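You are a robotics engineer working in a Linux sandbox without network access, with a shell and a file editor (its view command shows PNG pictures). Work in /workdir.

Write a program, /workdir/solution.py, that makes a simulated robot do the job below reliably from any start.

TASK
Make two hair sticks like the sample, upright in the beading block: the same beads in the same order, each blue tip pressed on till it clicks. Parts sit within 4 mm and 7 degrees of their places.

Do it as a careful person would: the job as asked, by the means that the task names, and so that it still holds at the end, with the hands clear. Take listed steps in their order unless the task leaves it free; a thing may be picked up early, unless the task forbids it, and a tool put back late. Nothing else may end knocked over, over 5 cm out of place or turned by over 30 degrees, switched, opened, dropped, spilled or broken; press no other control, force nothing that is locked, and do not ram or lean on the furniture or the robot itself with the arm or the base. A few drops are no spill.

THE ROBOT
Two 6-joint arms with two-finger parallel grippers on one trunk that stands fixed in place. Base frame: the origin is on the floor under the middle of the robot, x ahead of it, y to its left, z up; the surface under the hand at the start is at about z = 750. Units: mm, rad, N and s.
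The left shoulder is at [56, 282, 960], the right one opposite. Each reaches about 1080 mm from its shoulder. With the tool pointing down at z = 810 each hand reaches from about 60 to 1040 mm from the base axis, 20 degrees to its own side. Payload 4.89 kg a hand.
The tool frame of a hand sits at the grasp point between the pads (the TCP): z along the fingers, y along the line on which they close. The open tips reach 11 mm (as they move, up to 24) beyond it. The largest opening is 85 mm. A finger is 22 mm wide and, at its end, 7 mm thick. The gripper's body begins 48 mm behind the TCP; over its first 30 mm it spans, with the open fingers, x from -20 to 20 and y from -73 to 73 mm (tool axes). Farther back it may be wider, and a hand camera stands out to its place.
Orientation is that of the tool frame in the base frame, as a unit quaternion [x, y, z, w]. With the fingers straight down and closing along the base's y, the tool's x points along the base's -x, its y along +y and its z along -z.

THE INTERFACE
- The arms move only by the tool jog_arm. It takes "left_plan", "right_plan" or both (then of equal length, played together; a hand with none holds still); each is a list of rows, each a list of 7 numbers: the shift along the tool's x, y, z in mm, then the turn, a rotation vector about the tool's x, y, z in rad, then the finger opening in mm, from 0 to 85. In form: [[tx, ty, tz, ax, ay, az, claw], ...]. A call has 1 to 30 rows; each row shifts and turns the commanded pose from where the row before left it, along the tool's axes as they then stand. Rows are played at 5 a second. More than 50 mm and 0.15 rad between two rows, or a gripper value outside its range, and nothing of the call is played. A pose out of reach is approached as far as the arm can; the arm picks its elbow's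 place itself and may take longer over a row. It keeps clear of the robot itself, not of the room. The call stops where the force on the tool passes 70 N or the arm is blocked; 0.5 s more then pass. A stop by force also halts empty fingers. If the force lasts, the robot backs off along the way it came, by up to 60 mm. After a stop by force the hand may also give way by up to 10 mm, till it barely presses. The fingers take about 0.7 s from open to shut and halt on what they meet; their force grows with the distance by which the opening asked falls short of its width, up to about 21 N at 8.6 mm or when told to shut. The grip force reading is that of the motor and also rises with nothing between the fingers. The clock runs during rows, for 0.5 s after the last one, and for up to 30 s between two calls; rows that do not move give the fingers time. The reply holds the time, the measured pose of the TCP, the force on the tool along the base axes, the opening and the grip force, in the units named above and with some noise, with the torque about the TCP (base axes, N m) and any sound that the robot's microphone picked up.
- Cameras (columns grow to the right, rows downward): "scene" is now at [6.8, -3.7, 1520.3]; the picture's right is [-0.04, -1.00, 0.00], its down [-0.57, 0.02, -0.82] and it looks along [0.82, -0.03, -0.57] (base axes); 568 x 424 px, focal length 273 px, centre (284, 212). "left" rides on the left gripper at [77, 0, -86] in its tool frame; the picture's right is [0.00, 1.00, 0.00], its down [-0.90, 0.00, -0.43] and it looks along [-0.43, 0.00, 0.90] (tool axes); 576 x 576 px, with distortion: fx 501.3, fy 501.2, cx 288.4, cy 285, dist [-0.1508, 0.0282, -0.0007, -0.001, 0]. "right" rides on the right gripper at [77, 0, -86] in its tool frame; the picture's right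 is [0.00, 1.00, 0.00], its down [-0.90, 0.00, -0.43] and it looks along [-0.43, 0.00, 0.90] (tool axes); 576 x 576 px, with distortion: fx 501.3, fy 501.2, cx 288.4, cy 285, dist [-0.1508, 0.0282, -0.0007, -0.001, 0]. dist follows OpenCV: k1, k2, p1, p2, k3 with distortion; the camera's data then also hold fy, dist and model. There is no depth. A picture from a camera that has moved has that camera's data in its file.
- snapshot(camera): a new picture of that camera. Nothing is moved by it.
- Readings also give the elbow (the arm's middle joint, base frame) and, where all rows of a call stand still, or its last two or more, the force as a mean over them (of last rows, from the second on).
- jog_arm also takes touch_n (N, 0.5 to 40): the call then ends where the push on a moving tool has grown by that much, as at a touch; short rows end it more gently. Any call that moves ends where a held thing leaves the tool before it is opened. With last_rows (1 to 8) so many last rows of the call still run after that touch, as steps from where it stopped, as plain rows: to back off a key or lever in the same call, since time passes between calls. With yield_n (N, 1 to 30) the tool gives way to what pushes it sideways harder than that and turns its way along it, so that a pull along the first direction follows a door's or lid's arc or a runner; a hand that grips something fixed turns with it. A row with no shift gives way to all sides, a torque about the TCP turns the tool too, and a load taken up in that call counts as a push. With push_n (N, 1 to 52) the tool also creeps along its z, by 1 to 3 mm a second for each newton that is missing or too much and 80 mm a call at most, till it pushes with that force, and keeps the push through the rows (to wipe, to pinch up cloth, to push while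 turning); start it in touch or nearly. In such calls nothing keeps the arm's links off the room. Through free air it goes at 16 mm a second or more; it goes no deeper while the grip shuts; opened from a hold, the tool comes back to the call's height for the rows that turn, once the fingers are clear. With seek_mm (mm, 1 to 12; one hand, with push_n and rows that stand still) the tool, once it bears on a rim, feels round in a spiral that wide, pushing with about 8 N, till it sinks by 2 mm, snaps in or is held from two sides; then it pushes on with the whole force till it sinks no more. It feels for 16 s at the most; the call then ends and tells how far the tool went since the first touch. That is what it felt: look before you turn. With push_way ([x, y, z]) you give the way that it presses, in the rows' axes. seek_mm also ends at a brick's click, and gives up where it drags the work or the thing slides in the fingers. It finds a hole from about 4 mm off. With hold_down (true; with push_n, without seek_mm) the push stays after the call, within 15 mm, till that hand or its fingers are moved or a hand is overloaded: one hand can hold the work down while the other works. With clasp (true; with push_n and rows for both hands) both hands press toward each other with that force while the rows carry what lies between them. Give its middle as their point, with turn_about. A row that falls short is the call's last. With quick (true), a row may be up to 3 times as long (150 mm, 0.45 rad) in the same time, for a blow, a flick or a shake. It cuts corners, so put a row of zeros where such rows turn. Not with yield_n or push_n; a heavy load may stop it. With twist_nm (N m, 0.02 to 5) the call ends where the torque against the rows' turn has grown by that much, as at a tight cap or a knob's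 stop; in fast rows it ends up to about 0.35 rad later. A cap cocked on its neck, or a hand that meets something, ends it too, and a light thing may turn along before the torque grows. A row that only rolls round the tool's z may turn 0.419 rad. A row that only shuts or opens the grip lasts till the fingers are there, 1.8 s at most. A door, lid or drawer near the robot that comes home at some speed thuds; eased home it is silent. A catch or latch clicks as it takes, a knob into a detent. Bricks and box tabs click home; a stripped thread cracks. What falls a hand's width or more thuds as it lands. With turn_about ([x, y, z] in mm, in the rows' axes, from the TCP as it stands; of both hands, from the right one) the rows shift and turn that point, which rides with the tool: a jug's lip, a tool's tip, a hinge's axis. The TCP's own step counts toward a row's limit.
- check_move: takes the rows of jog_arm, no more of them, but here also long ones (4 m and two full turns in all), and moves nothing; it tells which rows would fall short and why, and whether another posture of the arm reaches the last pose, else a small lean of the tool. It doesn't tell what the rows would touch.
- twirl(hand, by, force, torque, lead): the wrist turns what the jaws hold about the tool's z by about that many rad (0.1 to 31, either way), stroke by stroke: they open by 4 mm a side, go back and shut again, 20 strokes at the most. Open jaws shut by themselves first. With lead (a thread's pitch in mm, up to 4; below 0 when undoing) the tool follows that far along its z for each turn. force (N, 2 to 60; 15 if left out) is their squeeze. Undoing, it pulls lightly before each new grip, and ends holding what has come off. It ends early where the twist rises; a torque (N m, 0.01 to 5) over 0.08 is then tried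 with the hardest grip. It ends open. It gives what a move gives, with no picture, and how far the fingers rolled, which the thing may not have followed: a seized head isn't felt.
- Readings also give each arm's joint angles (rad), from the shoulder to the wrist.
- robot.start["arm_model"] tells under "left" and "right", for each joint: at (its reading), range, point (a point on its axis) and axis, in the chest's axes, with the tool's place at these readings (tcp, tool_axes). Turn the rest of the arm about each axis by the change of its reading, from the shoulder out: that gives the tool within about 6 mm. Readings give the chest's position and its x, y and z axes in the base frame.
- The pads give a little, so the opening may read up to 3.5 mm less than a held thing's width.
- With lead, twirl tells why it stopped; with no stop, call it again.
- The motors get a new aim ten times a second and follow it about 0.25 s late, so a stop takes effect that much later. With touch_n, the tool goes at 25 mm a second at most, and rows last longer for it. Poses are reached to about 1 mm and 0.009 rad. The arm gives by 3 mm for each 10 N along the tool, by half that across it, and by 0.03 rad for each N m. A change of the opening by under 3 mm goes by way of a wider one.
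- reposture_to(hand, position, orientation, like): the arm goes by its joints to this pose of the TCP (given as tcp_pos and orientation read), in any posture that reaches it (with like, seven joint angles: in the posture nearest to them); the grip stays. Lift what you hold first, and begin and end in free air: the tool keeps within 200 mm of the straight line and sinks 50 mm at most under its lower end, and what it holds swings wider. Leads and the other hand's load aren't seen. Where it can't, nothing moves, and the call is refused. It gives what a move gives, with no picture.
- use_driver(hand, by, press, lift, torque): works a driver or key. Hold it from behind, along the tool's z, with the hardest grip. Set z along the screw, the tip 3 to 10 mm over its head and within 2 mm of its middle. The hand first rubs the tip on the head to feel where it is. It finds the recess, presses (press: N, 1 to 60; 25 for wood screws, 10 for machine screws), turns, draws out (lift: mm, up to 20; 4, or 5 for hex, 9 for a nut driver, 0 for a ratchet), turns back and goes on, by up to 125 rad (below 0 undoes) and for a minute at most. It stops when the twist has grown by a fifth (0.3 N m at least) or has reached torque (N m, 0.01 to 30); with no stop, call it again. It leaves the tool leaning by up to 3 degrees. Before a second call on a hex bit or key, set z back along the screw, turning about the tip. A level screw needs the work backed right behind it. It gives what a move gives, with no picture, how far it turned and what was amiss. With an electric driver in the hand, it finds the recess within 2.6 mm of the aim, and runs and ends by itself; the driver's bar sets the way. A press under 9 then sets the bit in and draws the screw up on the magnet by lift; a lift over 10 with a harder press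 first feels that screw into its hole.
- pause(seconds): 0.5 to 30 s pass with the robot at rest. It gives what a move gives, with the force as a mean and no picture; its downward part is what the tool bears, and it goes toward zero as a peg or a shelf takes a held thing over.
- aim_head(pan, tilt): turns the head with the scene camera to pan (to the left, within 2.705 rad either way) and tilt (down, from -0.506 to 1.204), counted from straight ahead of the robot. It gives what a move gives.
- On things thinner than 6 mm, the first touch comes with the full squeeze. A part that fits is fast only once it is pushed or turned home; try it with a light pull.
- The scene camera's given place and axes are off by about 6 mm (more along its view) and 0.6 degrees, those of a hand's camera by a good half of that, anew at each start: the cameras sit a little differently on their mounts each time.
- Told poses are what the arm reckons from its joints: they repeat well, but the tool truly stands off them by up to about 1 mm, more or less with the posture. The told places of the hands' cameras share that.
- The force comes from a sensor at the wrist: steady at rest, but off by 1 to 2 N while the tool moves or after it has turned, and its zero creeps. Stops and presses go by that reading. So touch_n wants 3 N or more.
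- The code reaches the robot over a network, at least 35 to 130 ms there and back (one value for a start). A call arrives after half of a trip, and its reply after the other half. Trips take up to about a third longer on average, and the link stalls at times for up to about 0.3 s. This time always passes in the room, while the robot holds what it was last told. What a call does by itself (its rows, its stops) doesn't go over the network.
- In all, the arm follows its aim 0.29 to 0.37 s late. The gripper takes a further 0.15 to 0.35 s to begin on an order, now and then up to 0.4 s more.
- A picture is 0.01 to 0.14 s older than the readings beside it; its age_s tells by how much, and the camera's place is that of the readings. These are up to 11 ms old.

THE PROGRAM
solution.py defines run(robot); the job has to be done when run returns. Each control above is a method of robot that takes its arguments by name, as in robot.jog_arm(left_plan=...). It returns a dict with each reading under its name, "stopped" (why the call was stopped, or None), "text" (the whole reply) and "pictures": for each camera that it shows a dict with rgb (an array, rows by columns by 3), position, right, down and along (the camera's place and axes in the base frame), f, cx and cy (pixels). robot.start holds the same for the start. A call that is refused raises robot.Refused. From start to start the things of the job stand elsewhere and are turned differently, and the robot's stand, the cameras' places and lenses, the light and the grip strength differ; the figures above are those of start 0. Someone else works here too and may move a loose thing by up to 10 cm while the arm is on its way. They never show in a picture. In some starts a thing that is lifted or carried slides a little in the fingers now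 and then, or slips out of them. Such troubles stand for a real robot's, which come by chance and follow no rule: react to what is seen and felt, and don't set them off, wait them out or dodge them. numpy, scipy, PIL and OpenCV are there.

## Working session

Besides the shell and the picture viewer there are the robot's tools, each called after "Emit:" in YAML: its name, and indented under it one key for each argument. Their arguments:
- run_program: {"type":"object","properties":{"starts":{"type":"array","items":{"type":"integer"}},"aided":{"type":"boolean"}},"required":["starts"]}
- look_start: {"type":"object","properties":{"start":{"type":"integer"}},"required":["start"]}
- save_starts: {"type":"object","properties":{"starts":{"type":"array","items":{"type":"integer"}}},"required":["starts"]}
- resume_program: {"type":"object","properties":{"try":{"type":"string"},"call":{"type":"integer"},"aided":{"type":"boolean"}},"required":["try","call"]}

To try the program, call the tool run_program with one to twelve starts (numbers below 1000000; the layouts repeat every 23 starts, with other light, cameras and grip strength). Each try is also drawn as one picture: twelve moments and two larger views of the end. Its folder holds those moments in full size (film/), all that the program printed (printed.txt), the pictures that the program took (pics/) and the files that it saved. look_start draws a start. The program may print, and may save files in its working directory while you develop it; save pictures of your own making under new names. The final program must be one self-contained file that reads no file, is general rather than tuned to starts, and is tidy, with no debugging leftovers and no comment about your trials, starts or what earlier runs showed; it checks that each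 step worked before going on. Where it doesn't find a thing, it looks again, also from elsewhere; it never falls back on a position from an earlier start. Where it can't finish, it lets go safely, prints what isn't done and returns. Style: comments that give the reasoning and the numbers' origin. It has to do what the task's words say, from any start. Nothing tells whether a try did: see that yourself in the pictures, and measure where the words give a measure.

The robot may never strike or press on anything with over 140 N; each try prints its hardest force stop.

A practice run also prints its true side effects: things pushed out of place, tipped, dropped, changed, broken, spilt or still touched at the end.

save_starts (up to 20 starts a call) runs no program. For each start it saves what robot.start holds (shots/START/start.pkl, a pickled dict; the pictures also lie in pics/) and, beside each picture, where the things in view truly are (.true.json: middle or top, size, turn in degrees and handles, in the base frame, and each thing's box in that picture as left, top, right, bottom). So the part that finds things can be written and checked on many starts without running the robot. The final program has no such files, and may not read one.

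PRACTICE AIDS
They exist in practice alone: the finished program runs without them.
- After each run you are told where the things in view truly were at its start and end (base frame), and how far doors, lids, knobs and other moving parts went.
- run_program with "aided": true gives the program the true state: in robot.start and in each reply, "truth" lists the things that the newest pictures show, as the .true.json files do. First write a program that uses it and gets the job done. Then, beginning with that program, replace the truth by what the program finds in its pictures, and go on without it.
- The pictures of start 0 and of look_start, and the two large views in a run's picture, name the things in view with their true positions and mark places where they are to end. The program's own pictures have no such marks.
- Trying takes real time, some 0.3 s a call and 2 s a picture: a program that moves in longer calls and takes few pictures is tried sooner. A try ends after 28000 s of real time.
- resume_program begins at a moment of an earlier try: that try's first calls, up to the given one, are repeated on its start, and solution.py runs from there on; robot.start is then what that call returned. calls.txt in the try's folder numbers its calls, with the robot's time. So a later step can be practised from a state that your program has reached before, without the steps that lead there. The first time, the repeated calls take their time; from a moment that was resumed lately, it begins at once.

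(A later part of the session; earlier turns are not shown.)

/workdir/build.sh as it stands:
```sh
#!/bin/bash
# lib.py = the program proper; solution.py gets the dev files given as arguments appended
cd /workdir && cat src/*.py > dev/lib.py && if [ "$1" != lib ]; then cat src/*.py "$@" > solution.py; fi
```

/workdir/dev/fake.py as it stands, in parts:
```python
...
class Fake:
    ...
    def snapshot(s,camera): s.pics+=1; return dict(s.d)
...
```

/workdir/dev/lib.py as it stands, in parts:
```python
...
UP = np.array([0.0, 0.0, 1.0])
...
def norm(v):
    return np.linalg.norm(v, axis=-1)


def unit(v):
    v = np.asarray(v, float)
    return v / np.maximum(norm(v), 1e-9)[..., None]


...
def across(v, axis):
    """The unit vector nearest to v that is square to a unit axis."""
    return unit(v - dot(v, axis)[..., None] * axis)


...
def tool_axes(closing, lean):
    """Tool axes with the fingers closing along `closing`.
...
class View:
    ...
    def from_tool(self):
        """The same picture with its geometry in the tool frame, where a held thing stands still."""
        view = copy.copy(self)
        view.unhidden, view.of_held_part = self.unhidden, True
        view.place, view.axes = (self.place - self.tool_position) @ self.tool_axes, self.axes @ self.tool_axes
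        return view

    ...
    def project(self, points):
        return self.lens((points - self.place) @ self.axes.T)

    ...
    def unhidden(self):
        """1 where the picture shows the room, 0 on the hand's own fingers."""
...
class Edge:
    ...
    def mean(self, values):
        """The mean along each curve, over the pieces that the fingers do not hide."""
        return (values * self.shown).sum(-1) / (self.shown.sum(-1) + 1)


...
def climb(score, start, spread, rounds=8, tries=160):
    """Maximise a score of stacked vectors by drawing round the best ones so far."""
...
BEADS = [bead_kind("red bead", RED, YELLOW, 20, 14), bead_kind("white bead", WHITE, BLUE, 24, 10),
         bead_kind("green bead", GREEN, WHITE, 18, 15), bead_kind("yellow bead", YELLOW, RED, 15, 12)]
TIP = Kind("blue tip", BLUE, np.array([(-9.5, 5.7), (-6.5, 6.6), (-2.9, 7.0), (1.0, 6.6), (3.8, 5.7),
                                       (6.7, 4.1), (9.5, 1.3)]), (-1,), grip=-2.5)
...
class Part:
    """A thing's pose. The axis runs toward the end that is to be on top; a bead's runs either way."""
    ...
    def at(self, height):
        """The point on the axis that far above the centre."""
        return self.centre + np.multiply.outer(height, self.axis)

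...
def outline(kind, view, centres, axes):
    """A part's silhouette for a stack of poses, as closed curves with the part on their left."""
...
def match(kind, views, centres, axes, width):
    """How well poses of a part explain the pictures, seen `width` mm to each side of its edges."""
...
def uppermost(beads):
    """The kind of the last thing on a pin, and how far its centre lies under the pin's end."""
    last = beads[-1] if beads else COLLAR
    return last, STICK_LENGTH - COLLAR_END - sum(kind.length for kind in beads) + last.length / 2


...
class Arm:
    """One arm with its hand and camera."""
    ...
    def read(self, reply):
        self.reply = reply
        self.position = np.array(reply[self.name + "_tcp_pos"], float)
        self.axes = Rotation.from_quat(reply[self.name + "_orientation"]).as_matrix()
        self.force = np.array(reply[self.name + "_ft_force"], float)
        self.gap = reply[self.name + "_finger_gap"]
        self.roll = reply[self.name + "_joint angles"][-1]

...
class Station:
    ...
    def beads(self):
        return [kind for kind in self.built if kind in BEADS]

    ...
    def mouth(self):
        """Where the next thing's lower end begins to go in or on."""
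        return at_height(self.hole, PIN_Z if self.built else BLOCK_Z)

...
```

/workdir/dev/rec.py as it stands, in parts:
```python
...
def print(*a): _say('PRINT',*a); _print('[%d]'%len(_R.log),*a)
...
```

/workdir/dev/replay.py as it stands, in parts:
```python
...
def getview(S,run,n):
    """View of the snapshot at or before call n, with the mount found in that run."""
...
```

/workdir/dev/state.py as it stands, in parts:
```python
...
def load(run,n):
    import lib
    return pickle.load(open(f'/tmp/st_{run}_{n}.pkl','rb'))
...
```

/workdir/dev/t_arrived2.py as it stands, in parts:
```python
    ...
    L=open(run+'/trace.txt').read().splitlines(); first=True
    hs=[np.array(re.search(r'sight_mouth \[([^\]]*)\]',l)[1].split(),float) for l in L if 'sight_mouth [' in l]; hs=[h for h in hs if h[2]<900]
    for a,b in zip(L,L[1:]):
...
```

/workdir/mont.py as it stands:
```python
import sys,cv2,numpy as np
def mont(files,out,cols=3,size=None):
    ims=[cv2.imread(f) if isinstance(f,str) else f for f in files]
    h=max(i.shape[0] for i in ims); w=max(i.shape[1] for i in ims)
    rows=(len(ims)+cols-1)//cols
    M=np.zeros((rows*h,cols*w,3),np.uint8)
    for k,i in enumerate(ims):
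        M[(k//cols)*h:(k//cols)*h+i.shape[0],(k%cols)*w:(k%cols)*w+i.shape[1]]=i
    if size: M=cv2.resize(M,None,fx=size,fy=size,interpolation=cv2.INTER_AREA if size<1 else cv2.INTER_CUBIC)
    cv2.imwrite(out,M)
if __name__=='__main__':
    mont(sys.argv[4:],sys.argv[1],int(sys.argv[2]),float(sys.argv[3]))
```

```bash
cd /workdir && cat dev/replay.py; cat dev/crops.py; sed -n '/^def fit_pin/,/^def fit_upright_tip/p;/^def fit_held/,/^def /p' src/e_parts.py
```

```text
# replays a recorded run offline up to a call; returns the program's module and the live frames
import sys,pickle,json,glob,os,cv2,types,re,numpy as np
np.set_printoptions(precision=2,suppress=True,linewidth=200)
class Stop(BaseException): pass
def pictures(run):
    return sorted((f for f in glob.glob(f'{run}/pics/*.png') if not os.path.basename(f).startswith('000_')),key=lambda f:int(os.path.basename(f).split('_')[0]))
def picture(f):
    j=json.load(open(f[:-4]+'.json')); j['rgb']=cv2.imread(f)[:,:,::-1]; return j
def replay(run,upto):
    log,start=pickle.load(open(f'{run}/log.pkl','rb'))[:2]; files=iter(pictures(run))
    src=open(f'{run}/solution.py').read().replace('except BaseException:','except Exception:'); os.chdir('/tmp')
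    M=types.ModuleType('lib'); sys.modules['lib']=M; exec(compile(src,f'{run}/solution.py','exec'),M.__dict__)
    out={}
    class R:
        Refused=type('Refused',(Exception,),{}); n=0
        def __getattr__(s,name):
            def g(**k):
                if s.n>=min(upto,len(log)):
                    fr=sys._getframe(1)
                    while fr: out.setdefault(fr.f_code.co_name,dict(fr.f_locals)); fr=fr.f_back
                    raise Stop
                e=log[s.n]; s.n+=1; assert e[0]==name,(s.n,e[0],name); d=dict(e[3])
                if name=='snapshot': d['pictures']={k['camera']:{**picture(next(files)),**d.get('pictures',{}).get(k['camera'],{})}}
                return d
            return g
    r=R(); r.start=start
    try: M.run(r)
    except Stop: pass
    return M,out

def getview(S,run,n):
    """View of the snapshot at or before call n, with the mount found in that run."""
    log=pickle.load(open(run+'/log.pkl','rb')); extra=log[2] if len(log)>2 else None; log=log[0]
    snaps={k+1:f for k,f in zip([k for k,e in enumerate(log) if e[0]=='snapshot'],pictures(run))}
    n=max(k for k in snaps if k<=n); e=log[n-1]; h=e[2]['camera']; d=next(x[3] for x in log[:n][::-1] if x[0]!='snapshot' and h+'_plan' in x[2])
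    if extra: m,b=extra[h]
    else:
        ms=re.findall(r'solve_mount \(\[([^\]]*)\]',open(run+'/trace.txt').read()); m=np.array(ms[h=='right'].split(),float); b=np.ones(3)
    v=S.View({**picture(snaps[n]),**e[3].get('pictures',{}).get(h,{})},types.SimpleNamespace(balance=b,mount=m,gap=d[h+'_finger_gap'],position=np.array(d[h+'_tcp_pos']),held=None))
    v.truth=e[3].get('truth'); return v
import sys; sys.path.insert(0,'/workdir/dev'); sys.path.insert(0,'/workdir')
from replay import *
import lib as S
from mont import mont
ims=[]
for a in sys.argv[1:]:
    run,n=a.split(':'); v=getview(S,glob.glob('/workdir/runs/'+run)[0],int(n)); im=(255*(v.rgb.clip(0,255)/255)**.7).astype(np.uint8)[290:460,188:388,::-1]; im=cv2.resize(im,None,fx=2,fy=2); cv2.putText(im,a,(3,14),0,.5,(0,255,255)); ims.append(im)
mont(ims,'/tmp/m.png',4)
def fit_held(expected, views):
    """The pose of a part in the fingers, in the tool frame. It may have slid from where it was."""
    views = [view.from_tool() for view in views]
    kind = expected.kind
    swing = 3 / kind.length
    # It can slide between the pads, and pivot about the line on which they close.
    slides = np.arange(-9, 10, 1.5)
    if kind is STICK:  # its point is so far out that even the pads' give shows
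        along, aside, angle, askew = grid(slides, [0], np.arange(-0.3, 0.3, 0.01), (-0.016, 0, 0.016))
    else:
        along, aside, angle, askew = grid(slides, slides, np.arange(-0.8, 0.9, 0.2), [0])
    axes = unit(turn(np.outer(angle, (0, 1, 0))) @ expected.axis + np.outer(askew, (0, 1, 0)))
    pivot = ((0, 0, 19) - expected.centre) @ expected.axis
    centres = expected.at(pivot + along) + np.outer(aside, np.cross(expected.axis, (0, 1, 0))) - pivot * axes
    best = np.argmax(match(kind, views, centres, axes, 1.0))
    slid = refine(Part(kind, centres[best], axes[best]), views, 0.8, 0.6, swing / 2, 4, expected)
    fits = [refine(start, views, 0.35, 0.4, swing / 3, 9, expected) for start in (expected, slid)]
    fit = max(fits, key=lambda fit: fit.clarity)
    if kind is STICK:  # all depends on its point
        fit.clarity = min(fit.clarity, match(POINT, views, fit.at([(POINT.length - kind.length) / 2]),
                                             fit.axis[None], 0.4)[0])
    return fit


def refind(part, view):
def fit_pin(views, hole, beads):
    """The end of the pin that stands in a hole, and the last thing on it, as parts."""
    pivot = hole - 5 * UP  # the stick rocks about the hole's narrow mouth
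    expected = end = at_height(hole, PIN_Z)
    for width, spread in ((1.0, 1.5), (0.35, 0.35)):
        def score(ends):
            bare = PIN_Z - STACK_Z - sum(kind.length for kind in beads)
            return (match_stick(views, ends, unit(ends - pivot), width, bare, beads)
                    - 0.04 * np.log1p((norm(ends - expected) / 1.5) ** 2))
        end, clarity = climb(score, end, [spread] * 3, 6)
    axis = unit(end - pivot)
    last, depth = uppermost(beads)
    pin = Part(PIN_END, end - PIN_END.length / 2 * axis, axis, clarity)
    return pin, refine(Part(last, end - depth * axis, axis), views, 0.5, 0.3, 0, 3)


def fit_upright_tip(views, near):
```

```bash
cd /workdir && sed -n 1,260p src/e_parts.py
```

```text
# ---------------------------------------------------------------------------
# Beads, tips and sticks: their shapes, and fitting these to pictures
# ---------------------------------------------------------------------------
@dataclass(eq=False)
class Kind:
    """A kind of part: a body of revolution in one colour."""
    name: str
    colour: np.ndarray
    profile: np.ndarray  # (height above the centre, radius)
    bored_ends: tuple = ()  # 1 is the upper end, -1 the lower
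    dots: np.ndarray = None  # the colour of the dots round its waist
    grip: float = 0.0  # the height at which it is widest, and is held

    @property
    def radius(self):
        return self.profile[:, 1].max()

    @property
    def length(self):
        return np.ptp(self.profile[:, 0])

    def extent(self, axes, directions):
        """How far the body reaches from its centre in some directions."""
        along = dot(directions, axes)
        sideways = np.sqrt(np.maximum(dot(directions, directions) - along ** 2, 0))
        return (np.stack([along, sideways], -1) @ self.profile.T).max(-1)


def bead_kind(name, colour, dots, width, length):
    """Every bead is a barrel whose flat faces are three quarters as wide as its waist."""
    level = np.linspace(-1, 1, 9)
    return Kind(name, colour, np.c_[level * length / 2, (1 - level ** 2 / 4) * width / 2], (1, -1), dots)


BEADS = [bead_kind("red bead", RED, YELLOW, 20, 14), bead_kind("white bead", WHITE, BLUE, 24, 10),
         bead_kind("green bead", GREEN, WHITE, 18, 15), bead_kind("yellow bead", YELLOW, RED, 15, 12)]
TIP = Kind("blue tip", BLUE, np.array([(-9.5, 5.7), (-6.5, 6.6), (-2.9, 7.0), (1.0, 6.6), (3.8, 5.7),
                                       (6.7, 4.1), (9.5, 1.3)]), (-1,), grip=-2.5)
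STICK = Kind("stick", BROWN, np.array([(0, 1.3), (6, 2.3), (36, 4.0), (94, 4.0), (97, 6.8), (109.9, 6.8),
                                       (110, 2.5), (169, 2.5)]) - (STICK_LENGTH / 2, 0), grip=20.0)
# Three convex pieces of a stick, which fix its place lengthwise.
POINT = Kind("point", BROWN, np.array([(-3, 1.3), (3, 2.3)]))
COLLAR = Kind("collar", BROWN, np.array([(-8, 4.0), (-5, 6.8), (7.4, 6.8), (8, 6.2)]))
PIN_END = Kind("pin", BRASS, np.array([(-4, 2.5), (2.4, 2.5), (4, 1.3)]))
BORE_RIMS = [(4.1, 0.0, 0.25), (2.85, 1.2, 0.5)]  # the countersink's edges: radius, depth, weight in a fit


@dataclass(eq=False)
class Part:
    """A thing's pose. The axis runs toward the end that is to be on top; a bead's runs either way."""
    kind: Kind
    centre: np.ndarray
    axis: np.ndarray
    clarity: float = 0.0  # see match
    credit: float = 0.0  # see judged
    hollowness: float = 0.0  # see bore_shown
    tried: tuple = ()  # the lines along which the fingers have tried to close on it where it lies

    @property
    def promise(self):
        """How sure it is that this is a part. Much is white, so a white bead must show its bore or dots too."""
        doubt = 1.8 - 2.4 * self.hollowness if self.kind.colour is WHITE else 0.6  # the clarity of look-alikes
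        return (self.clarity - doubt) * np.clip(self.credit, 0, 0.6)

    @property
    def genuine(self):
        """In close pictures beads and tips promise 0.35 to 1.8, sticks 0.3 to 0.7."""
        return self.promise > 0.19

    def overlaps(self, other):
        """Whether two sightings are of the same thing. Sticks go by their pins, which are seen best."""
        height, within = (COLLAR_END / 2, 25) if self.kind is STICK else (0, 13)
        return self.kind is other.kind and norm((self.at(height) - other.at(height))[:2]) < within

    def at(self, height):
        """The point on the axis that far above the centre."""
        return self.centre + np.multiply.outer(height, self.axis)

    @property
    def surface(self):
        """Points all over the part."""
        heights = np.linspace(-0.5, 0.5, int(self.kind.length / 2.5) + 1) * self.kind.length
        radii = np.interp(heights, *self.kind.profile.T)
        return circle(self.at(heights), self.axis, radii[:, None, None], 16).reshape(-1, 3)

    @property
    def bottom(self):
        return self.centre[2] - self.kind.extent(self.axis, -UP)

    @property
    def top(self):
        return self.centre[2] + self.kind.extent(self.axis, UP)


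def outline(kind, view, centres, axes):
    """A part's silhouette for a stack of poses, as closed curves with the part on their left."""
    distance = norm(centres - view.place)
    sight = (centres - view.place) / distance[:, None]
    lengthwise = across(axes + 1e-6, sight)
    plane = np.stack([lengthwise, np.cross(lengthwise, sight)], 1)
    normals, rays = (heading(np.linspace(0, 2 * np.pi, count))[:, :2] for count in (33, 37))
    # The tangent planes pass through the camera, so they lean toward it.
    tangents = kind.extent(axes[:, None], normals @ plane - (sight * kind.radius / distance[:, None])[:, None])
    reach = (tangents[:, None] / np.maximum(rays @ normals.T, 1e-3)).min(-1)
    return centres[:, None] + reach[..., None] * (rays @ plane)


def match(kind, views, centres, axes, width):
    """How well poses of a part explain the pictures, seen `width` mm to each side of its edges."""
    if kind is STICK:
        return (0.75 * match_stick(views, centres + STICK_LENGTH / 2 * axes, axes, width, STICK_LENGTH, [])
                + 0.25 * match(POINT, views, centres - (STICK_LENGTH - POINT.length) / 2 * axes, axes, width))
    total = 0
    for view in views:
        pixels = max(width * view.scale(centres[0]), 0.8)
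        edge = Edge(view, outline(kind, view, centres, axes), pixels)
        shaded = view.of_held_part and kind.colour is WHITE  # between the fingers, white turns dark grey
        total += edge.mean(edge.strength + (0.5 if shaded else 2) * edge.step(kind.colour))
        toward = unit(view.place - centres)
        end = np.sign(dot(axes, toward))
        open_to_view = np.isin(end, kind.bored_ends) * np.clip(2 * abs(dot(axes, toward)) - 0.6, 0, 1)
        for radius, depth, weight in BORE_RIMS:
            rim = circle(centres + (end * (kind.length / 2 - depth))[:, None] * axes, axes, radius, 16)
            edge = Edge(view, rim, pixels)
            total += weight * open_to_view * edge.mean(edge.strength - 0.7)  # a missing bore counts against
        if view.of_held_part and kind in BEADS:
            total += open_to_view * match_face(kind, view, centres, end[:, None] * axes, pixels)
        if kind.dots is not None:
            waist = circle(centres, axes, kind.radius, 48)
            facing = np.clip(2 * dot(unit(waist - centres[:, None]), toward[:, None]) - 0.7, 0, 1)
            on_dot = sample(view.soft(0.7 * view.scale(centres[0]), kind.dots), view.project(waist))
            on_dot = cv2.morphologyEx(on_dot, cv2.MORPH_TOPHAT, np.ones((1, 6)))  # a broad patch is another thing
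            total += 12 * (facing * on_dot).mean(-1)
    return total / len(views)


def match_face(kind, view, centres, axes, pixels):
    """What tells the tilt of a bead right before the camera: its face's rim, and the far end of its bore."""
    face = Edge(view, circle(centres + kind.length / 2 * axes, axes, kind.profile[0, 1]), pixels)
    radius, depth, _ = BORE_RIMS[1]
    half = (kind.length / 2 - depth) * axes
    rim = circle(centres - half, axes, radius, 16)
    rays = view.place - rim
    at_near_end = rim + rays * (2 * norm(half)[:, None] / (dot(rays, axes[:, None]) + 1e-6))[..., None]
    in_sight = np.clip(1 + 3 * (radius - norm(at_near_end - (centres + half)[:, None])), 0, 1)
    far = Edge(view, rim, pixels)
    return 0.7 * face.mean(face.strength) + 0.4 * far.mean(far.strength * in_sight[:, 1:])


def uppermost(beads):
    """The kind of the last thing on a pin, and how far its centre lies under the pin's end."""
    last = beads[-1] if beads else COLLAR
    return last, STICK_LENGTH - COLLAR_END - sum(kind.length for kind in beads) + last.length / 2


def match_stick(views, ends, axes, width, length, beads):
    """As match, for the last `length` mm of a stick whose pin ends at `ends`."""
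    last, depth = uppermost(beads)
    total = match(last, views, ends - depth * axes, axes, max(width, 0.6 * bool(beads)))  # beads have some play
    if not views[0].of_held_part:  # a held stick's pin runs out of the picture
        weight = 1 if beads else 0.5  # a bright bead says more than the dark collar
        total = weight * total + match(PIN_END, views, ends - PIN_END.length / 2 * axes, axes, width)
    depths = np.linspace(2, length - 1, 24)
    radii = np.interp(STICK_LENGTH / 2 - depths, *STICK.profile.T)[:, None]
    spine = ends[:, None] - depths[:, None] * axes[:, None]
    for view, side in itertools.product(views, (1, -1)):
        aside = np.cross(axes, unit(ends - view.place))
        edge = Edge(view, spine + side * radii * unit(aside)[:, None], max(width * view.scale(ends[0]), 0.8))
        step = np.where(depths[1:] < STICK_LENGTH - COLLAR_END, edge.step(BRASS), edge.step(BROWN))
        weight = np.minimum(norm(aside) * length / 10, 1)  # seen from its end, a short pin hardly has sides
        total += weight * edge.mean(edge.strength + side * step) / (2 * len(views))
    return total / 2.5


def refine(part, views, width, shift, swing, rounds=6, expected=None):
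    """Improve a pose that may be off by about `shift` mm and `swing` rad.

    What the pictures leave open is settled by the expected pose, if there is one.
    """
    first = across(np.array([0.8, 0.59, 0.11]), part.axis)
    sideways = np.array([first, np.cross(part.axis, first)])

    def score(trials):
        centres, axes = trials[:, :3], unit(part.axis + trials[:, 3:] @ sideways)
        fits = match(part.kind, views, centres, axes, width)
        if expected is not None:
            fits -= 0.06 * np.log1p((norm(centres - expected.centre) / 1.5) ** 2)
            firmness = 0.16 if part.kind is TIP else 0.06  # from above, a tip's outline says little of its tilt
            fits -= firmness * np.log1p((norm(axes - expected.axis) / 0.08) ** 2)
            if part.kind is not STICK:  # one picture hardly tells its distance
                fits -= 0.007 * ((centres - expected.centre) @ unit(expected.centre - views[0].place)) ** 2
        return fits

    best, clarity = climb(score, [*part.centre, 0, 0], [*np.broadcast_to(shift, 3), swing, swing], rounds, 100)
    return Part(part.kind, best[:3], unit(part.axis + best[3:] @ sideways), clarity)


def bore_shown(bead, views):
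    """From 0 to 0.5: how clearly pictures show a dark bore in a bead's face."""
    darkness = []  # beads get 0.55 or more, printed and painted things under 0.3
    for view in views:
        facing = bead.axis @ unit(view.place - bead.centre)
        end = bead.at(np.sign(facing) * (bead.kind.length / 2 - 1))
        rings = [circle(end, bead.axis, np.reshape(radii, (-1, 1, 1))) for radii in ((0.7, 1.4, 2.1), 6.5)]
        if abs(facing) > 0.45 and view.shows(rings[1]).all():
            bore, face = (np.percentile(view.colours(ring).max(-1), 25) for ring in rings)
            darkness.append(1 - bore / (face + 1))
    return float(np.clip(1.5 * (np.median(darkness or [0]) - 0.3), 0, 0.5))


def judged(part, views):
    """The part with its credit: how clearly its colour fills its outline and ends there.

    True parts get 0.4 to 1, painted look-alikes about 0.
    """
    values = []
    for view in views:
        if part.kind is STICK:  # judged by its pin, since its wood is much like the table's
            colour, hubs = BRASS, part.at(np.linspace(COLLAR_END + 8, STICK_LENGTH - 3, 30) - STICK_LENGTH / 2)
            spokes = np.outer([1, -1] * 15, PIN_END.radius * unit(np.cross(part.axis, part.centre - view.place)))
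        else:
            colour, hubs = part.kind.colour, part.centre
            spokes = outline(part.kind, view, part.centre[None], part.axis[None])[0] - hubs
        inside = np.concatenate([hubs + 0.6 * spokes, hubs + 0.75 * spokes])
        outside = hubs + spokes + 1.6 * unit(spokes)
        if view.shows(inside).mean() > 0.7 and view.shows(outside).mean() > 0.3:
            inner, outer = (sample(view.soft(0.7, colour), view.project(points[view.shows(points)]))
                            for points in (inside, outside))
            glints = 50 if part.kind is STICK else 25  # per cent of it that may show another colour
            values.append(np.percentile(inner, glints) - np.percentile(outer, 65))
    credit = float(np.median(values or [0]))
    if part.kind.colour is not WHITE:
        return replace(part, credit=credit)
    hollowness = bore_shown(part, views)  # the grey board is itself half white, so the colour says less
    return replace(part, credit=max(2 * credit, hollowness), hollowness=hollowness)


def fit_part(kind, views, near, thorough=True):
    """The pose of a part that lies within a few mm of a place, however it is turned."""
    rank = np.arange(300) + 0.5  # directions spread evenly along a spiral; a bead needs only the upper half
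    rise = 1 - rank / (150 if kind is TIP else 300)
    axes = heading(2.4 * rank) * np.sqrt(1 - rise ** 2)[:, None] + rise[:, None] * UP
    scores = match(kind, views, np.tile(near, (len(axes), 1)), axes, 1.0)
    if not thorough:
        return judged(refine(Part(kind, near, axes[np.argmax(scores)]), views, 0.9, 1.0, 0.15, 4), views)
    starts = [UP, axes[np.argmax(scores - 100 * (abs(rise) > 0.08))]]  # standing and lying are likeliest
    for _ in range(3):
        closeness = axes @ np.transpose(starts)
        tried = (closeness if kind is TIP else abs(closeness)).max(1) > np.cos(30 * DEG)
        starts.append(axes[np.argmax(scores - 100 * tried)])
    fits = [refine(refine(Part(kind, near, axis), views, 0.9, (0.8, 0.8, 1.8), 0.1, 4), views, 0.4, 0.25, 0.08, 4)
            for axis in starts]
    return judged(refine(max(fits, key=lambda fit: fit.clarity), views, 0.35, 0.15, 0.03), views)


def fit_held(expected, views):
    """The pose of a part in the fingers, in the tool frame. It may have slid from where it was."""
    views = [view.from_tool() for view in views]
    kind = expected.kind
    swing = 3 / kind.length
```

```bash
cd /workdir && cmp solution.py /tmp/solution_024_tidy.py && echo "solution.py is the tidy build" && python3 dev/crops.py 024_start255:535 024_start255:557 024_start255:605 024_start260:542 024_start260:562
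```

```text
solution.py is the tidy build
```

View /tmp/m.png

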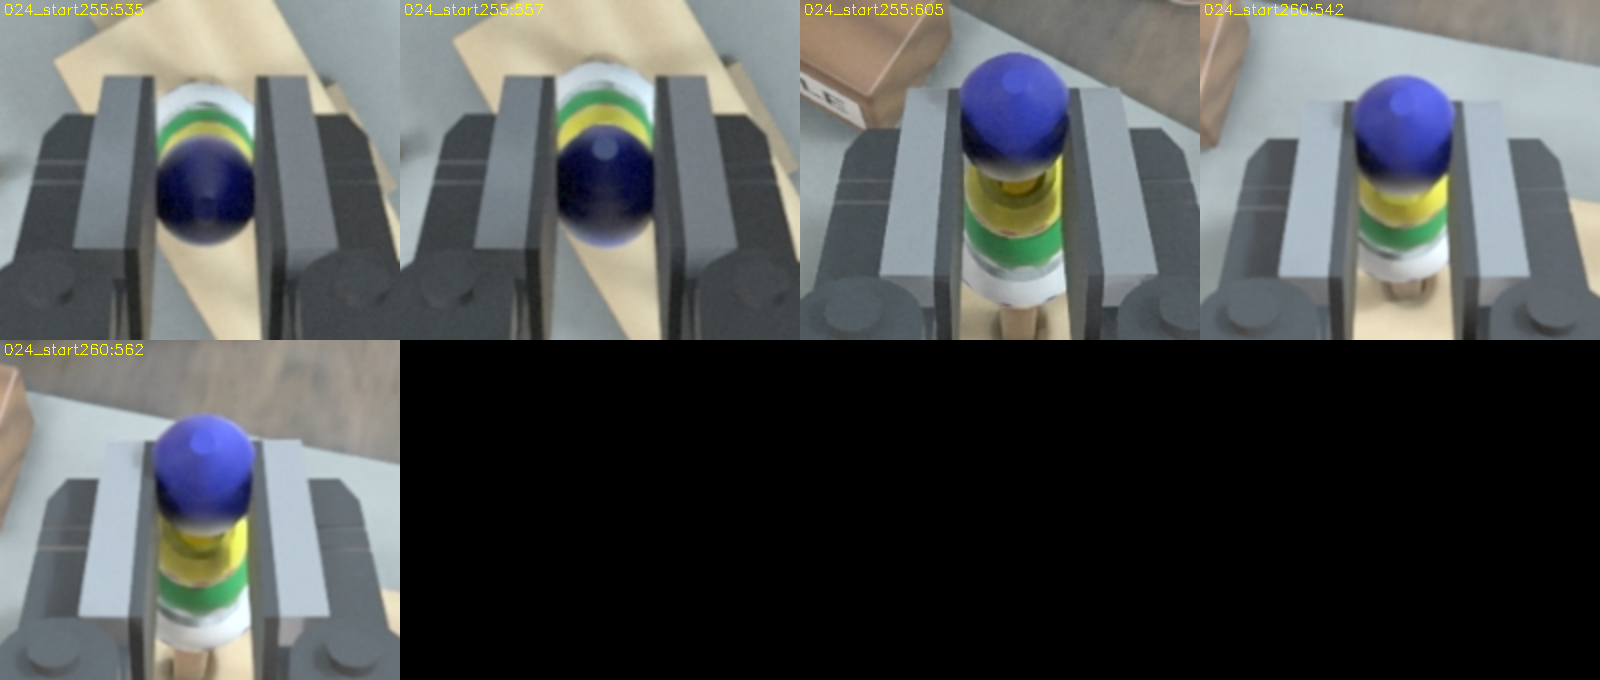

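```bash
cd /workdir && cat src/c_view.py; sed -n '/^def refind/,/^def /p' src/e_parts.py; for r in runs/0{18,20,21,22,23,24}_*; do grep -H "press_home False\|slide_in False" $r/trace.txt | cut -c1-80; done; cat runs/0{18,20,21,22,23,24}_*/trace.txt | grep -c "press_home True"; cat runs/0{18,20,21,22,23,24}_*/trace.txt | grep -c "slide_in True"
```

```text
# ---------------------------------------------------------------------------
# Pictures
# ---------------------------------------------------------------------------
RED, GREEN, BLUE, YELLOW, WHITE, BRASS, BROWN = np.array(
    [(190, 32, 45), (35, 150, 62), (38, 42, 160), (205, 195, 40), (220, 220, 220),
     (150, 122, 45), (130, 88, 62)], np.float32)


def likeness(colour, rgb):
    """From 0 to 1: how much pixels look like a colour, in light or in shade."""
    grey = rgb.mean(-1, keepdims=True)
    tint, wanted = (rgb - grey) / (grey + 6), colour / colour.mean() - 1
    if norm(wanted) < 0.1:  # white differs from grey by its brightness alone
        return np.clip(1.6 - 5 * norm(tint), 0, 1) * grey[..., 0] / 255
    amount = tint @ wanted / norm(wanted)
    astray = np.sqrt(np.maximum(dot(tint, tint) - amount ** 2, 0))
    return np.clip(1.3 * (amount - 1.5 * astray) / norm(wanted), 0, 1)


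def sample(image, pixels):
    """The image's values at pixel positions of any shape; 0 outside of it."""
    flat = pixels.reshape(-1, 2).astype(np.float32)
    padded = np.pad(flat, ((0, -len(flat) % 1024), (0, 0)))  # remap wants a map of modest width
    values = cv2.remap(image, padded.reshape(-1, 1024, 2), None, cv2.INTER_LINEAR)
    return values.reshape(len(padded), -1)[:len(flat)].reshape(pixels.shape[:-1] + image.shape[2:])


def blur(image, sigma):
    return cv2.GaussianBlur(image.astype(np.float32), (0, 0), sigma)


class View:
    """One picture of a hand camera, with its geometry."""

    def __init__(self, picture, arm):
        self.rgb = (picture["rgb"] * arm.balance).astype(np.float32)
        self.gap = arm.gap
        self.focal = np.array([picture["f"], picture.get("fy", picture["f"])])
        self.middle = np.array([picture["cx"], picture["cy"]])
        self.distortion = np.array(picture.get("dist", np.zeros(5)), float)
        self.told_axes = turn(rotvec(np.array([picture[k] for k in ("right", "down", "along")], float)))
        # The place is reckoned from the tool's reading, so that what is seen is where the tool finds it.
        self.tool_position, self.tool_axes = arm.position, self.told_axes.T @ CAMERA_AXES
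        self.told_place = self.tool_position + self.tool_axes @ CAMERA_PLACE
        self.set_mount(arm.mount)
        self.blurred = {}
        self.of_held_part = False

    def set_mount(self, mount):
        """Correct the told pose by a shift and a turn, both in the camera's own axes."""
        self.place = self.told_place + mount[:3] @ self.told_axes
        self.axes = turn(mount[3:]).T @ self.told_axes

    def from_tool(self):
        """The same picture with its geometry in the tool frame, where a held thing stands still."""
        view = copy.copy(self)
        view.unhidden, view.of_held_part = self.unhidden, True
        view.place, view.axes = (self.place - self.tool_position) @ self.tool_axes, self.axes @ self.tool_axes
        return view

    def lens(self, local):
        """Pixels of points given in the camera's axes (OpenCV's distortion model)."""
        depth = np.maximum(local[..., 2], 1.0)
        x, y = np.clip(local[..., 0] / depth, -2, 2), np.clip(local[..., 1] / depth, -2, 2)
        k1, k2, p1, p2, k3 = self.distortion
        r2 = np.minimum(x * x + y * y, 1.2)  # past the picture's corners the polynomial folds back
        radial = 1 + r2 * (k1 + r2 * (k2 + r2 * k3))
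        bent = [x * radial + 2 * p1 * x * y + p2 * (r2 + 2 * x * x),
                y * radial + 2 * p2 * x * y + p1 * (r2 + 2 * y * y)]
        return np.stack(bent, -1) * self.focal + self.middle

    def project(self, points):
        return self.lens((points - self.place) @ self.axes.T)

    def on_plane(self, pixels, z):
        """Where the pixels' rays meet the level z."""
        pixels = np.asarray(pixels, float)
        bent = ((pixels - self.middle) / self.focal).reshape(-1, 1, 2)
        flat = cv2.undistortPoints(bent, np.eye(3), self.distortion)[:, 0]
        rays = np.c_[flat, np.ones(len(flat))] @ self.axes
        reach = (z - self.place[2]) / np.minimum(rays[:, 2], -1e-3)
        return (self.place + rays * reach[:, None]).reshape(pixels.shape[:-1] + (3,))

    def scale(self, point):
        """Pixels per mm at a point."""
        return self.focal[0] / norm(point - self.place)

    @cached_property
    def unhidden(self):
        """1 where the picture shows the room, 0 on the hand's own fingers."""
        mask = np.ones(self.rgb.shape[:2], np.uint8)
        tips, rest = hand_boxes(self.gap)
        for box in tips + rest[:6]:
            corners = (np.stack(grid(*box), -1) - CAMERA_PLACE) @ CAMERA_AXES.T
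            pixels = self.project(self.told_place + corners @ self.told_axes)
            cv2.fillConvexPoly(mask, cv2.convexHull(pixels.astype(np.int32)), 0)
        return cv2.erode(mask, np.ones((11, 11), np.uint8), borderValue=0)

    def shows(self, points):
        return sample(self.unhidden, self.project(points)) > 0

    def colours(self, points, sigma=0.6):
        """The colours at points, from the picture blurred by about `sigma` pixels."""
        return sample(self.soft(sigma), self.project(points))

    def soft(self, sigma, colour=None):
        """The picture, or its likeness to a colour, blurred by about `sigma` pixels."""
        level = max(round(2 * np.log2(sigma)), -1)
        key = level, None if colour is None else tuple(colour)
        if key not in self.blurred:
            sharp = self.rgb if colour is None else likeness(colour, self.soft(0.7))
            self.blurred[key] = blur(sharp, 2 ** (level / 2))
        return self.blurred[key]


class Edge:
    """What a picture shows on both sides of some curves, `width` pixels off, piece by piece."""

    def __init__(self, view, curves, width):
        pixels = view.project(curves)
        middle = (pixels[..., 1:, :] + pixels[..., :-1, :]) / 2
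        aside = unit(np.diff(pixels, axis=-2))[..., ::-1] * (width, -width)
        self.view, self.sigma = view, 0.6 * width
        self.left, self.right = middle + aside, middle - aside
        self.shown = sample(view.unhidden, middle)

    def step(self, colour=None):
        """Left less right: in colour, or in likeness to a colour."""
        image = self.view.soft(self.sigma, colour)
        return sample(image, self.left) - sample(image, self.right)

    @property
    def strength(self):
        """Grows slowly with the contrast, so that faint and strong edges both have a say."""
        return np.log1p((norm(self.step()) / 12) ** 2) / 2  # the grain is a few grey levels

    def mean(self, values):
        """The mean along each curve, over the pieces that the fingers do not hide."""
        return (values * self.shown).sum(-1) / (self.shown.sum(-1) + 1)


def circle(centres, axes, radius, pieces=24):
    """Closed circles round unit axes, as curves."""
    first = across(np.array([0.8, 0.59, 0.11]), axes)  # any direction will do that is not the axis
    angle = np.linspace(0, 2 * np.pi, pieces + 1)[:, None]
    return centres[..., None, :] + radius * (np.cos(angle) * first[..., None, :]
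                                             + np.sin(angle) * np.cross(axes, first)[..., None, :])


def climb(score, start, spread, rounds=8, tries=160):
    """Maximise a score of stacked vectors by drawing round the best ones so far."""
    dice = np.random.default_rng(0)
    middle, scatter = np.asarray(start, float), np.diag(np.square(spread, dtype=float))
    for _ in range(rounds):
        trials = dice.multivariate_normal(middle, scatter, tries)
        steps = trials[np.argsort(-score(trials))[:tries // 10]] - middle
        middle = middle + steps.mean(0)
        scatter = 0.2 * scatter + 0.8 * steps.T @ steps / len(steps)
    return middle, float(score(middle[None])[0])


def refind(part, view):
    """The part as one more picture shows it: shifted sideways at the most."""
    for width, shift in ((0.9, 1.0), (0.4, 0.3)):
        part = refine(part, [view], width, (shift, shift, 0), 0)
    return judged(part, [view])


def fit_pin(views, hole, beads):
runs/018_start115/trace.txt:[188] slide_in False  0.0s
runs/018_start115/trace.txt:[203] slide_in False  0.0s
runs/018_start123/trace.txt:[593] press_home False  0.1s
runs/018_start126/trace.txt:[517] press_home False  0.1s
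runs/023_start241/trace.txt:[146] slide_in False  0.0s
runs/023_start241/trace.txt:[155] slide_in False  0.0s
runs/024_start255/trace.txt:[549] press_home False  0.0s
runs/024_start255/trace.txt:[570] press_home False  0.1s
runs/024_start260/trace.txt:[554] press_home False  0.0s
140
710
```

```bash
cd /workdir && ./build.sh lib && cat > dev/p1.py <<'EOF'
# collects the recorded presses: views, mouth, held fits, outcome
import sys; sys.path.insert(0,'/workdir/dev'); sys.path.insert(0,'/workdir')
from replay import *
import lib as S
vec=lambda s:np.array(s.split(),float)
cases=[]
for run in sorted(sum([glob.glob(f'/workdir/runs/0{n}_*') for n in (18,20,21,22,23,24)],[])):
    L=pickle.load(open(run+'/log.pkl','rb')); log=L[0]
    lines=[l for l in open(run+'/trace.txt') if l.startswith('[')]
    helds=[];mouth=None;hole=None
    for l in lines:
        n=int(l[1:l.index(']')])
        if m:=re.search(r'plan_grasp .*held=\[([^\]]*)\] \[([^\]]*)\]',l): helds=[(n,vec(m[1]),vec(m[2]))]
        if m:=re.search(r'fit_held blue tip c=\[([^\]]*)\] a=\[([^\]]*)\]',l): helds.append((n,vec(m[1]),vec(m[2])))
        if m:=re.search(r'sight_mouth \[([^\]]*)\]',l): mouth=(n,vec(m[1]))
        if m:=re.search(r'fit_pin \(pin c=\[([^\]]*)\] a=\[([^\]]*)\]',l): c,a=vec(m[1]),vec(m[2]); hole=c+a*(810-c[2])/a[2]
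        if 'press_home ' in l and 'HEARD' not in l and 'STOPPED' not in l and len(helds)>1 and helds[-1][0]>=mouth[0]:
            snaps=[k+1 for k,e in enumerate(log) if e[0]=='snapshot']
            i=snaps.index(mouth[0]); h=log[mouth[0]-1][2]['camera']
            rows=[(e[3][h+'_tcp_pos'],e[3][h+'_ft_force']) for e in log[helds[-1][0]:n-1]]
            cases.append(dict(run=run,n=n,ok='True' in l,hole=hole,mouth=mouth[1],look=snaps[i-1:i+1],helds=list(helds),rows=np.array(rows)))
pickle.dump(cases,open('/tmp/presses.pkl','wb')); print(len(cases))
EOF
python3 dev/p1.py
cat > dev/p2.py <<'EOF'
import sys; sys.path.insert(0,'/workdir/dev'); sys.path.insert(0,'/workdir')
from replay import *
import lib as S
from lib import *
cases=pickle.load(open('/tmp/presses.pkl','rb'))
def stack(view,hole,mouth,beads,held):
    view=copy.copy(view); mask=view.unhidden.copy(); t=view.from_tool()
    cv2.fillConvexPoly(mask,t.project(held.centre+1.12*(outline(held.kind,t,held.centre[None],held.axis[None])[0]-held.centre)).astype(np.int32),0); view.unhidden=mask
    pivot=hole-5*UP; end=mouth
    for width,spread in ((0.9,1.5),(0.5,0.4)):
        def score(ends):
            axes=unit(ends-pivot); tot=0
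            for k in (4,3,2):
                last,depth=uppermost(beads[:k]); tot=tot+(1 if k==4 else .5)*match(last,[view],ends-depth*axes,axes,width)
            return tot
        end,cl=climb(score,end,[spread,spread,0],5,80)
    return end,cl
out=[]
for c in cases:
    n,hc,ha=c['helds'][-1]; v=getview(S,c['run'],n); held=Part(TIP,hc,unit(ha))
    end,cl=stack(v,c['hole'],c['mouth'],BEADS,held)
    fwd=across(v.tool_axes[:,2],UP); side=np.cross(UP,fwd); B=np.array([fwd,side])
    base=v.tool_axes@held.at(-9.5); P,F=c['rows'][:,0],c['rows'][:,1]
    k=np.argmax(F[:,2]-F[0,2]>2.5)
    out.append((c['run'][-12:],c['n'],c['ok'],B@(end-c['mouth']),cl,B@(P[0]+base-c['mouth']),c['mouth'][2],(P[k]+base)[2],np.degrees(np.arctan2(ha[0],-ha[2]))))
pickle.dump(out,open('/tmp/p2.pkl','wb'))
D=np.array([o[3] for o in out]); print('stack offset mean,sd',D.mean(0),D.std(0),'mouth z',np.mean([o[6] for o in out]),np.std([o[6] for o in out]))
for o in out:
    if not o[2] or norm(o[3]-o[5])>1.3: print(o[0],o[1],o[2],'stack',o[3],'cl %.1f'%o[4],'aim',o[5],'mz %.1f contact %.1f lean %.0f'%o[6:])
EOF
time python3 dev/p2.py
```

```text
145
stack offset mean,sd [-0.17  0.04] [0.61 0.69] mouth z 935.3565517241381 0.8011701608490953
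018_start115 410 True stack [-0.23  2.62] cl 4.3 aim [ 0.62 -0.31] mz 936.2 contact 932.7 lean 26
018_start115 647 True stack [-1.7   0.98] cl 3.1 aim [0.33 0.48] mz 933.4 contact 932.3 lean 38
018_start118 581 True stack [-0.51  0.47] cl 5.0 aim [ 0.2 -0.8] mz 934.4 contact 932.4 lean 26
018_start119 342 True stack [-1.04 -1.18] cl 3.5 aim [-0.23  0.31] mz 935.3 contact 932.7 lean 41
018_start119 524 True stack [-1.5  -0.18] cl 6.1 aim [-0.03  0.26] mz 934.7 contact 932.3 lean 26
018_start120 369 True stack [-0.13  1.98] cl 4.6 aim [ 0.76 -0.4 ] mz 937.0 contact 932.4 lean 26
018_start120 554 True stack [-1.97  0.36] cl 5.5 aim [0.25 0.38] mz 934.3 contact 932.4 lean 26
018_start123 342 True stack [-1.59  0.5 ] cl 6.0 aim [ 0.24 -0.74] mz 934.4 contact 933.3 lean 25
018_start123 593 False stack [0.61 0.22] cl 3.1 aim [ 0.21 -0.27] mz 935.8 contact 934.7 lean 70
018_start124 340 True stack [-1.99  0.31] cl 5.2 aim [ 0.29 -0.1 ] mz 932.4 contact 932.2 lean 26
018_start125 393 True stack [-0.46 -1.81] cl 5.2 aim [ 0.24 -0.17] mz 936.6 contact 932.2 lean 26
018_start125 639 True stack [-0.99 -0.84] cl 5.8 aim [ 0.38 -0.51] mz 934.5 contact 932.4 lean 27
018_start126 517 False stack [-1.91  0.72] cl 5.2 aim [ 0.7  -0.22] mz 933.6 contact 934.4 lean 26
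020_start152 368 True stack [-1.96  0.51] cl 2.6 aim [0.34 0.08] mz 935.4 contact 934.5 lean 38
020_start155 408 True stack [-3.02 -2.18] cl 2.3 aim [0.   0.32] mz 937.2 contact 936.5 lean 38
020_start168 566 True stack [-2.14 -0.25] cl 4.3 aim [ 0.56 -0.47] mz 935.2 contact 933.8 lean 50
021_start185 397 True stack [ 0.05 -0.43] cl 4.3 aim [-0.72  0.77] mz 933.5 contact 933.4 lean 49
021_start188 545 True stack [-0.2   2.61] cl 3.3 aim [-0.48  0.67] mz 935.2 contact 932.3 lean 42
021_start198 387 True stack [-1.69 -3.46] cl 2.5 aim [ 0.48 -0.02] mz 935.6 contact 933.9 lean 38
022_start208 513 True stack [0.33 1.92] cl 4.5 aim [0.26 0.27] mz 935.5 contact 932.6 lean 61
022_start217 363 True stack [-0.46  0.03] cl 6.6 aim [1.08 0.14] mz 935.5 contact 932.4 lean 24
022_start219 341 True stack [-0.67  1.  ] cl 3.7 aim [-0.05 -0.26] mz 934.2 contact 932.4 lean 50
023_start234 356 True stack [ 0.23 -2.26] cl 3.5 aim [-0.22  0.16] mz 935.6 contact 931.8 lean 41
023_start239 603 True stack [-0.02 -1.22] cl 5.6 aim [-0.42  0.96] mz 934.7 contact 931.8 lean 45
023_start243 546 True stack [-0.23 -0.44] cl 4.9 aim [ 1.09 -0.12] mz 935.7 contact 932.9 lean 26
023_start244 370 True stack [-1.48  1.96] cl 2.6 aim [ 0.42 -0.5 ] mz 934.4 contact 933.0 lean 38
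024_start230 548 True stack [1.05 1.14] cl 4.1 aim [-0.61 -0.05] mz 934.5 contact 932.5 lean 40
024_start255 549 False stack [ 0.01 -0.14] cl 4.8 aim [ 1.26 -0.13] mz 935.6 contact 934.0 lean 27
024_start255 570 False stack [ 0.42 -0.22] cl 5.0 aim [ 1.2 -0.3] mz 935.4 contact 934.5 lean 23
024_start260 554 False stack [ 0.51 -0.  ] cl 4.5 aim [ 0.63 -0.51] mz 936.1 contact 933.8 lean 51
real	0m43.846s
user	0m43.508s
sys	0m0.328s
```

```bash
cd /workdir && cat > dev/t_press.py <<'EOF'


def run(robot):
    np.set_printoptions(precision=2, suppress=True, linewidth=200)
    arm = Arm(robot, "right"); arm.claw = 0.0
    print(robot.start["stopped"], [l for l in robot.start['text'].splitlines() if 'heard' in l])
    print(arm.position, arm.axes[:, 2], arm.axes[:, 1], arm.force, arm.gap)
    t = robot.snapshot(camera="right").get("truth") or []
    t = t.get('things', []) if isinstance(t, dict) else t
    for y in t:
        if y['name'] in ('pointed tip', 'small bead') and y['centre'][1] > 150: print('    ', {k: v for k, v in y.items() if k != 'box'})
EOF
./build.sh dev/t_press.py
```

```text
(no output)
```

Emit:
resume_program:
  try: "025_start283"
  call: 580
  aided: true

```text
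start 283: the program ran to its end; ended at 1226 s after 1 calls; force stops 0; side effects: stick bead yellow is still touched; stick tip is still touched; picture: runs/027_start283/film.png
truly, at the start (base frame, mm): hair stick middle [795.0, 150.0, 774.0], turned 0.0 degrees; barrel bead middle [932.0, 365.0, 765.0], turned 25.0 degrees; disc bead middle [759.0, 81.0, 760.0], turned -17.0 degrees; round bead middle [860.0, 14.0, 765.0], turned -170.0 degrees; hair stick middle [842.0, 150.0, 774.0], turned 0.0 degrees; barrel bead middle [942.0, 11.0, 765.0], turned 103.0 degrees; round bead middle [983.0, 66.0, 765.0], turned -81.0 degrees; small bead middle [870.0, -147.0, 756.0], turned -50.0 degrees; pointed tip middle [744.0, 33.0, 757.0], turned -58.0 degrees; pointed tip middle [833.0, -102.0, 757.0], turned 155.0 degrees; wooden liner brush middle [815.0, -195.0, 753.0], turned 103.0 degrees; cotton bud middle [885.0, -210.0, 752.0], turned 70.0 degrees; blue paint jar lid middle [925.0, -125.0, 785.0], turned -80.0 degrees; cotton bud middle [908.0, -235.0, 752.0], turned 81.0 degrees; blue paint jar middle [925.0, -125.0, 768.0], turned -80.0 degrees; necklace middle [922.0, -312.0, 752.0], turned -90.0 degrees
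truly, at the end (base frame, mm): hair stick middle [921.0, 189.0, 850.0], turned 33.0 degrees; disc bead middle [923.0, 107.0, 895.0], turned 88.0 degrees; round bead middle [919.0, 188.0, 906.0], turned 172.0 degrees; small bead middle [923.0, 107.0, 921.0], turned -73.0 degrees; hair stick middle [924.0, 108.0, 850.0], turned 20.0 degrees; barrel bead middle [924.0, 108.0, 883.0], turned 111.0 degrees; disc bead middle [920.0, 188.0, 894.0], turned 94.0 degrees; round bead middle [923.0, 107.0, 907.0], turned 17.0 degrees; small bead middle [919.0, 188.0, 919.0], turned -12.0 degrees; pointed tip middle [923.0, 106.0, 936.0], turned -145.0 degrees; pointed tip middle [926.0, 190.0, 938.0], turned -58.0 degrees; beading block middle [924.0, 150.0, 784.0], turned -90.0 degrees; small project board middle [890.0, 150.0, 762.0], turned -90.0 degrees; sample middle [982.0, 300.0, 852.0], turned -90.0 degrees; white paint jar lid middle [1072.0, 205.0, 785.0], turned -98.0 degrees; yellow paint jar lid middle [1055.0, 278.0, 785.0], turned -68.0 degrees
None []
[908.7 186.3 943.6] [ 0.74  0.16 -0.65] [ 0.2  -0.98 -0.01] [ 3.   0.8 18.6] 13.6
     {'name': 'small bead', 'centre': [919.0, 188.0, 919.0], 'size': [15.0, 15.0, 12.0], 'yaw': -12.0, 'tilt': 3, 'foot_top_z': [913.0, 926.0]}
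     {'name': 'pointed tip', 'centre': [926.0, 190.0, 938.0], 'size': [14.0, 14.0, 19.0], 'yaw': -58.0, 'tilt': 8, 'foot_top_z': [927.0, 949.0]}
```

```bash
cd /workdir && ./build.sh; head -14 runs/026_start283/printed.txt | grep "small bead" | cut -c1-70; python3 - <<'EOF'
import glob,pickle,re,numpy as np
np.set_printoptions(precision=1,suppress=True,linewidth=220)
cases=pickle.load(open('/tmp/presses.pkl','rb'))
nos=0
for c in cases:
    t=[l for l in open(c['run']+'/trace.txt') if 'HEARD' in l and c['helds'][-1][0]<=int(l[1:l.index(']')])<=c['n']]
    if c['ok'] and not any('snap' in l for l in t): nos+=1; print('no snap',c['run'],c['n'],c['rows'][:,0,2],c['rows'][:,1,2])
print(nos,len(cases))
# force at given depths of the tip's base under the pin's end
import sys; sys.path.insert(0,'dev')
from lib import *
tab=[]
for c in cases:
    n,hc,ha=c['helds'][-1]; ha=unit(ha); base=(hc-9.5*ha)@ha
    d=935-(c['rows'][:,0,2]+base); F=c['rows'][:,1,2]-c['rows'][0,1,2]; Fm=np.maximum.accumulate(F)
    tab.append([np.interp(f,Fm+1e-3*np.arange(len(F)),d) for f in (2,3,4,5,6,8)]+[d[-1],c['ok']])
tab=np.array(tab); ok=tab[:,-1]>0
print(np.percentile(tab[ok],[0,2,5,10,25,50,75,100],axis=0)); print(tab[~ok]); print(tab[ok][np.argsort(tab[ok][:,2])[:14]])
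EOF
```

```text
     {'name': 'small bead', 'centre': [926.0, 190.0, 921.0], 'size': [
     {'name': 'small bead', 'centre': [926.0, 190.0, 921.0], 'size': [
     {'name': 'small bead', 'centre': [928.0, 190.0, 921.0], 'size': [
     {'name': 'small bead', 'centre': [926.0, 190.0, 921.0], 'size': [
     {'name': 'small bead', 'centre': [926.0, 190.0, 921.0], 'size': [
0 145
[[-1.9 -1.2 -0.6 -0.   0.4  1.2  5.2  1. ]
 [-0.1  0.3  0.7  1.4  2.   2.7  7.1  1. ]
 [ 0.5  1.   1.5  1.9  2.4  3.4  7.7  1. ]
 [ 1.   1.6  2.   2.3  2.8  4.1  8.1  1. ]
 [ 1.3  2.   2.4  2.7  3.3  4.4  8.7  1. ]
 [ 1.7  2.3  2.6  3.   3.7  4.8  8.9  1. ]
 [ 2.   2.5  2.9  3.3  4.   5.1  9.2  1. ]
 [ 3.3  3.7  4.2  4.7  5.1  8.7 15.7  1. ]]
[[-0.   0.2  0.4  0.6  0.9  1.4  2.5  0. ]
 [ 0.5  0.9  1.3  1.4  2.1 27.4 27.4  0. ]
 [ 0.7  0.8  0.9  1.   1.3 13.5 13.5  0. ]
 [ 0.6  0.8  1.1  1.3 13.8 13.8 13.8  0. ]
 [ 0.7  0.8  0.9  1.   1.1  1.2  1.7  0. ]]
[[-1.9 -1.2 -0.6  0.1  0.4  1.2  5.2  1. ]
 [-0.9 -0.7 -0.5 -0.   0.9  1.7  5.8  1. ]
 [-0.3  0.1  0.4  0.9  1.4  2.4  7.   1. ]
 [-0.1  0.3  0.8  1.6  2.1  2.7  7.3  1. ]
 [ 0.3  0.6  1.   1.6  2.2  3.1  7.7  1. ]
 [ 0.2  0.7  1.2  1.6  2.2  3.6  7.5  1. ]
 [ 0.5  1.   1.3  1.7  2.4  3.4  7.5  1. ]
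 [ 0.5  1.   1.5  1.9  2.3  3.2  7.2  1. ]
 [ 0.5  0.8  1.5  1.9  2.5  3.4  7.9  1. ]
 [ 0.7  1.3  1.7  2.   3.1  3.9  7.9  1. ]
 [ 1.1  1.6  1.8  2.2  2.7  4.   8.1  1. ]
 [ 1.1  1.6  1.9  2.5  3.1  3.9  8.1  1. ]
 [ 0.8  1.4  1.9  2.3  2.6  6.9  7.8  1. ]
 [ 1.1  1.5  2.   2.5  3.   6.9  8.1  1. ]]
```

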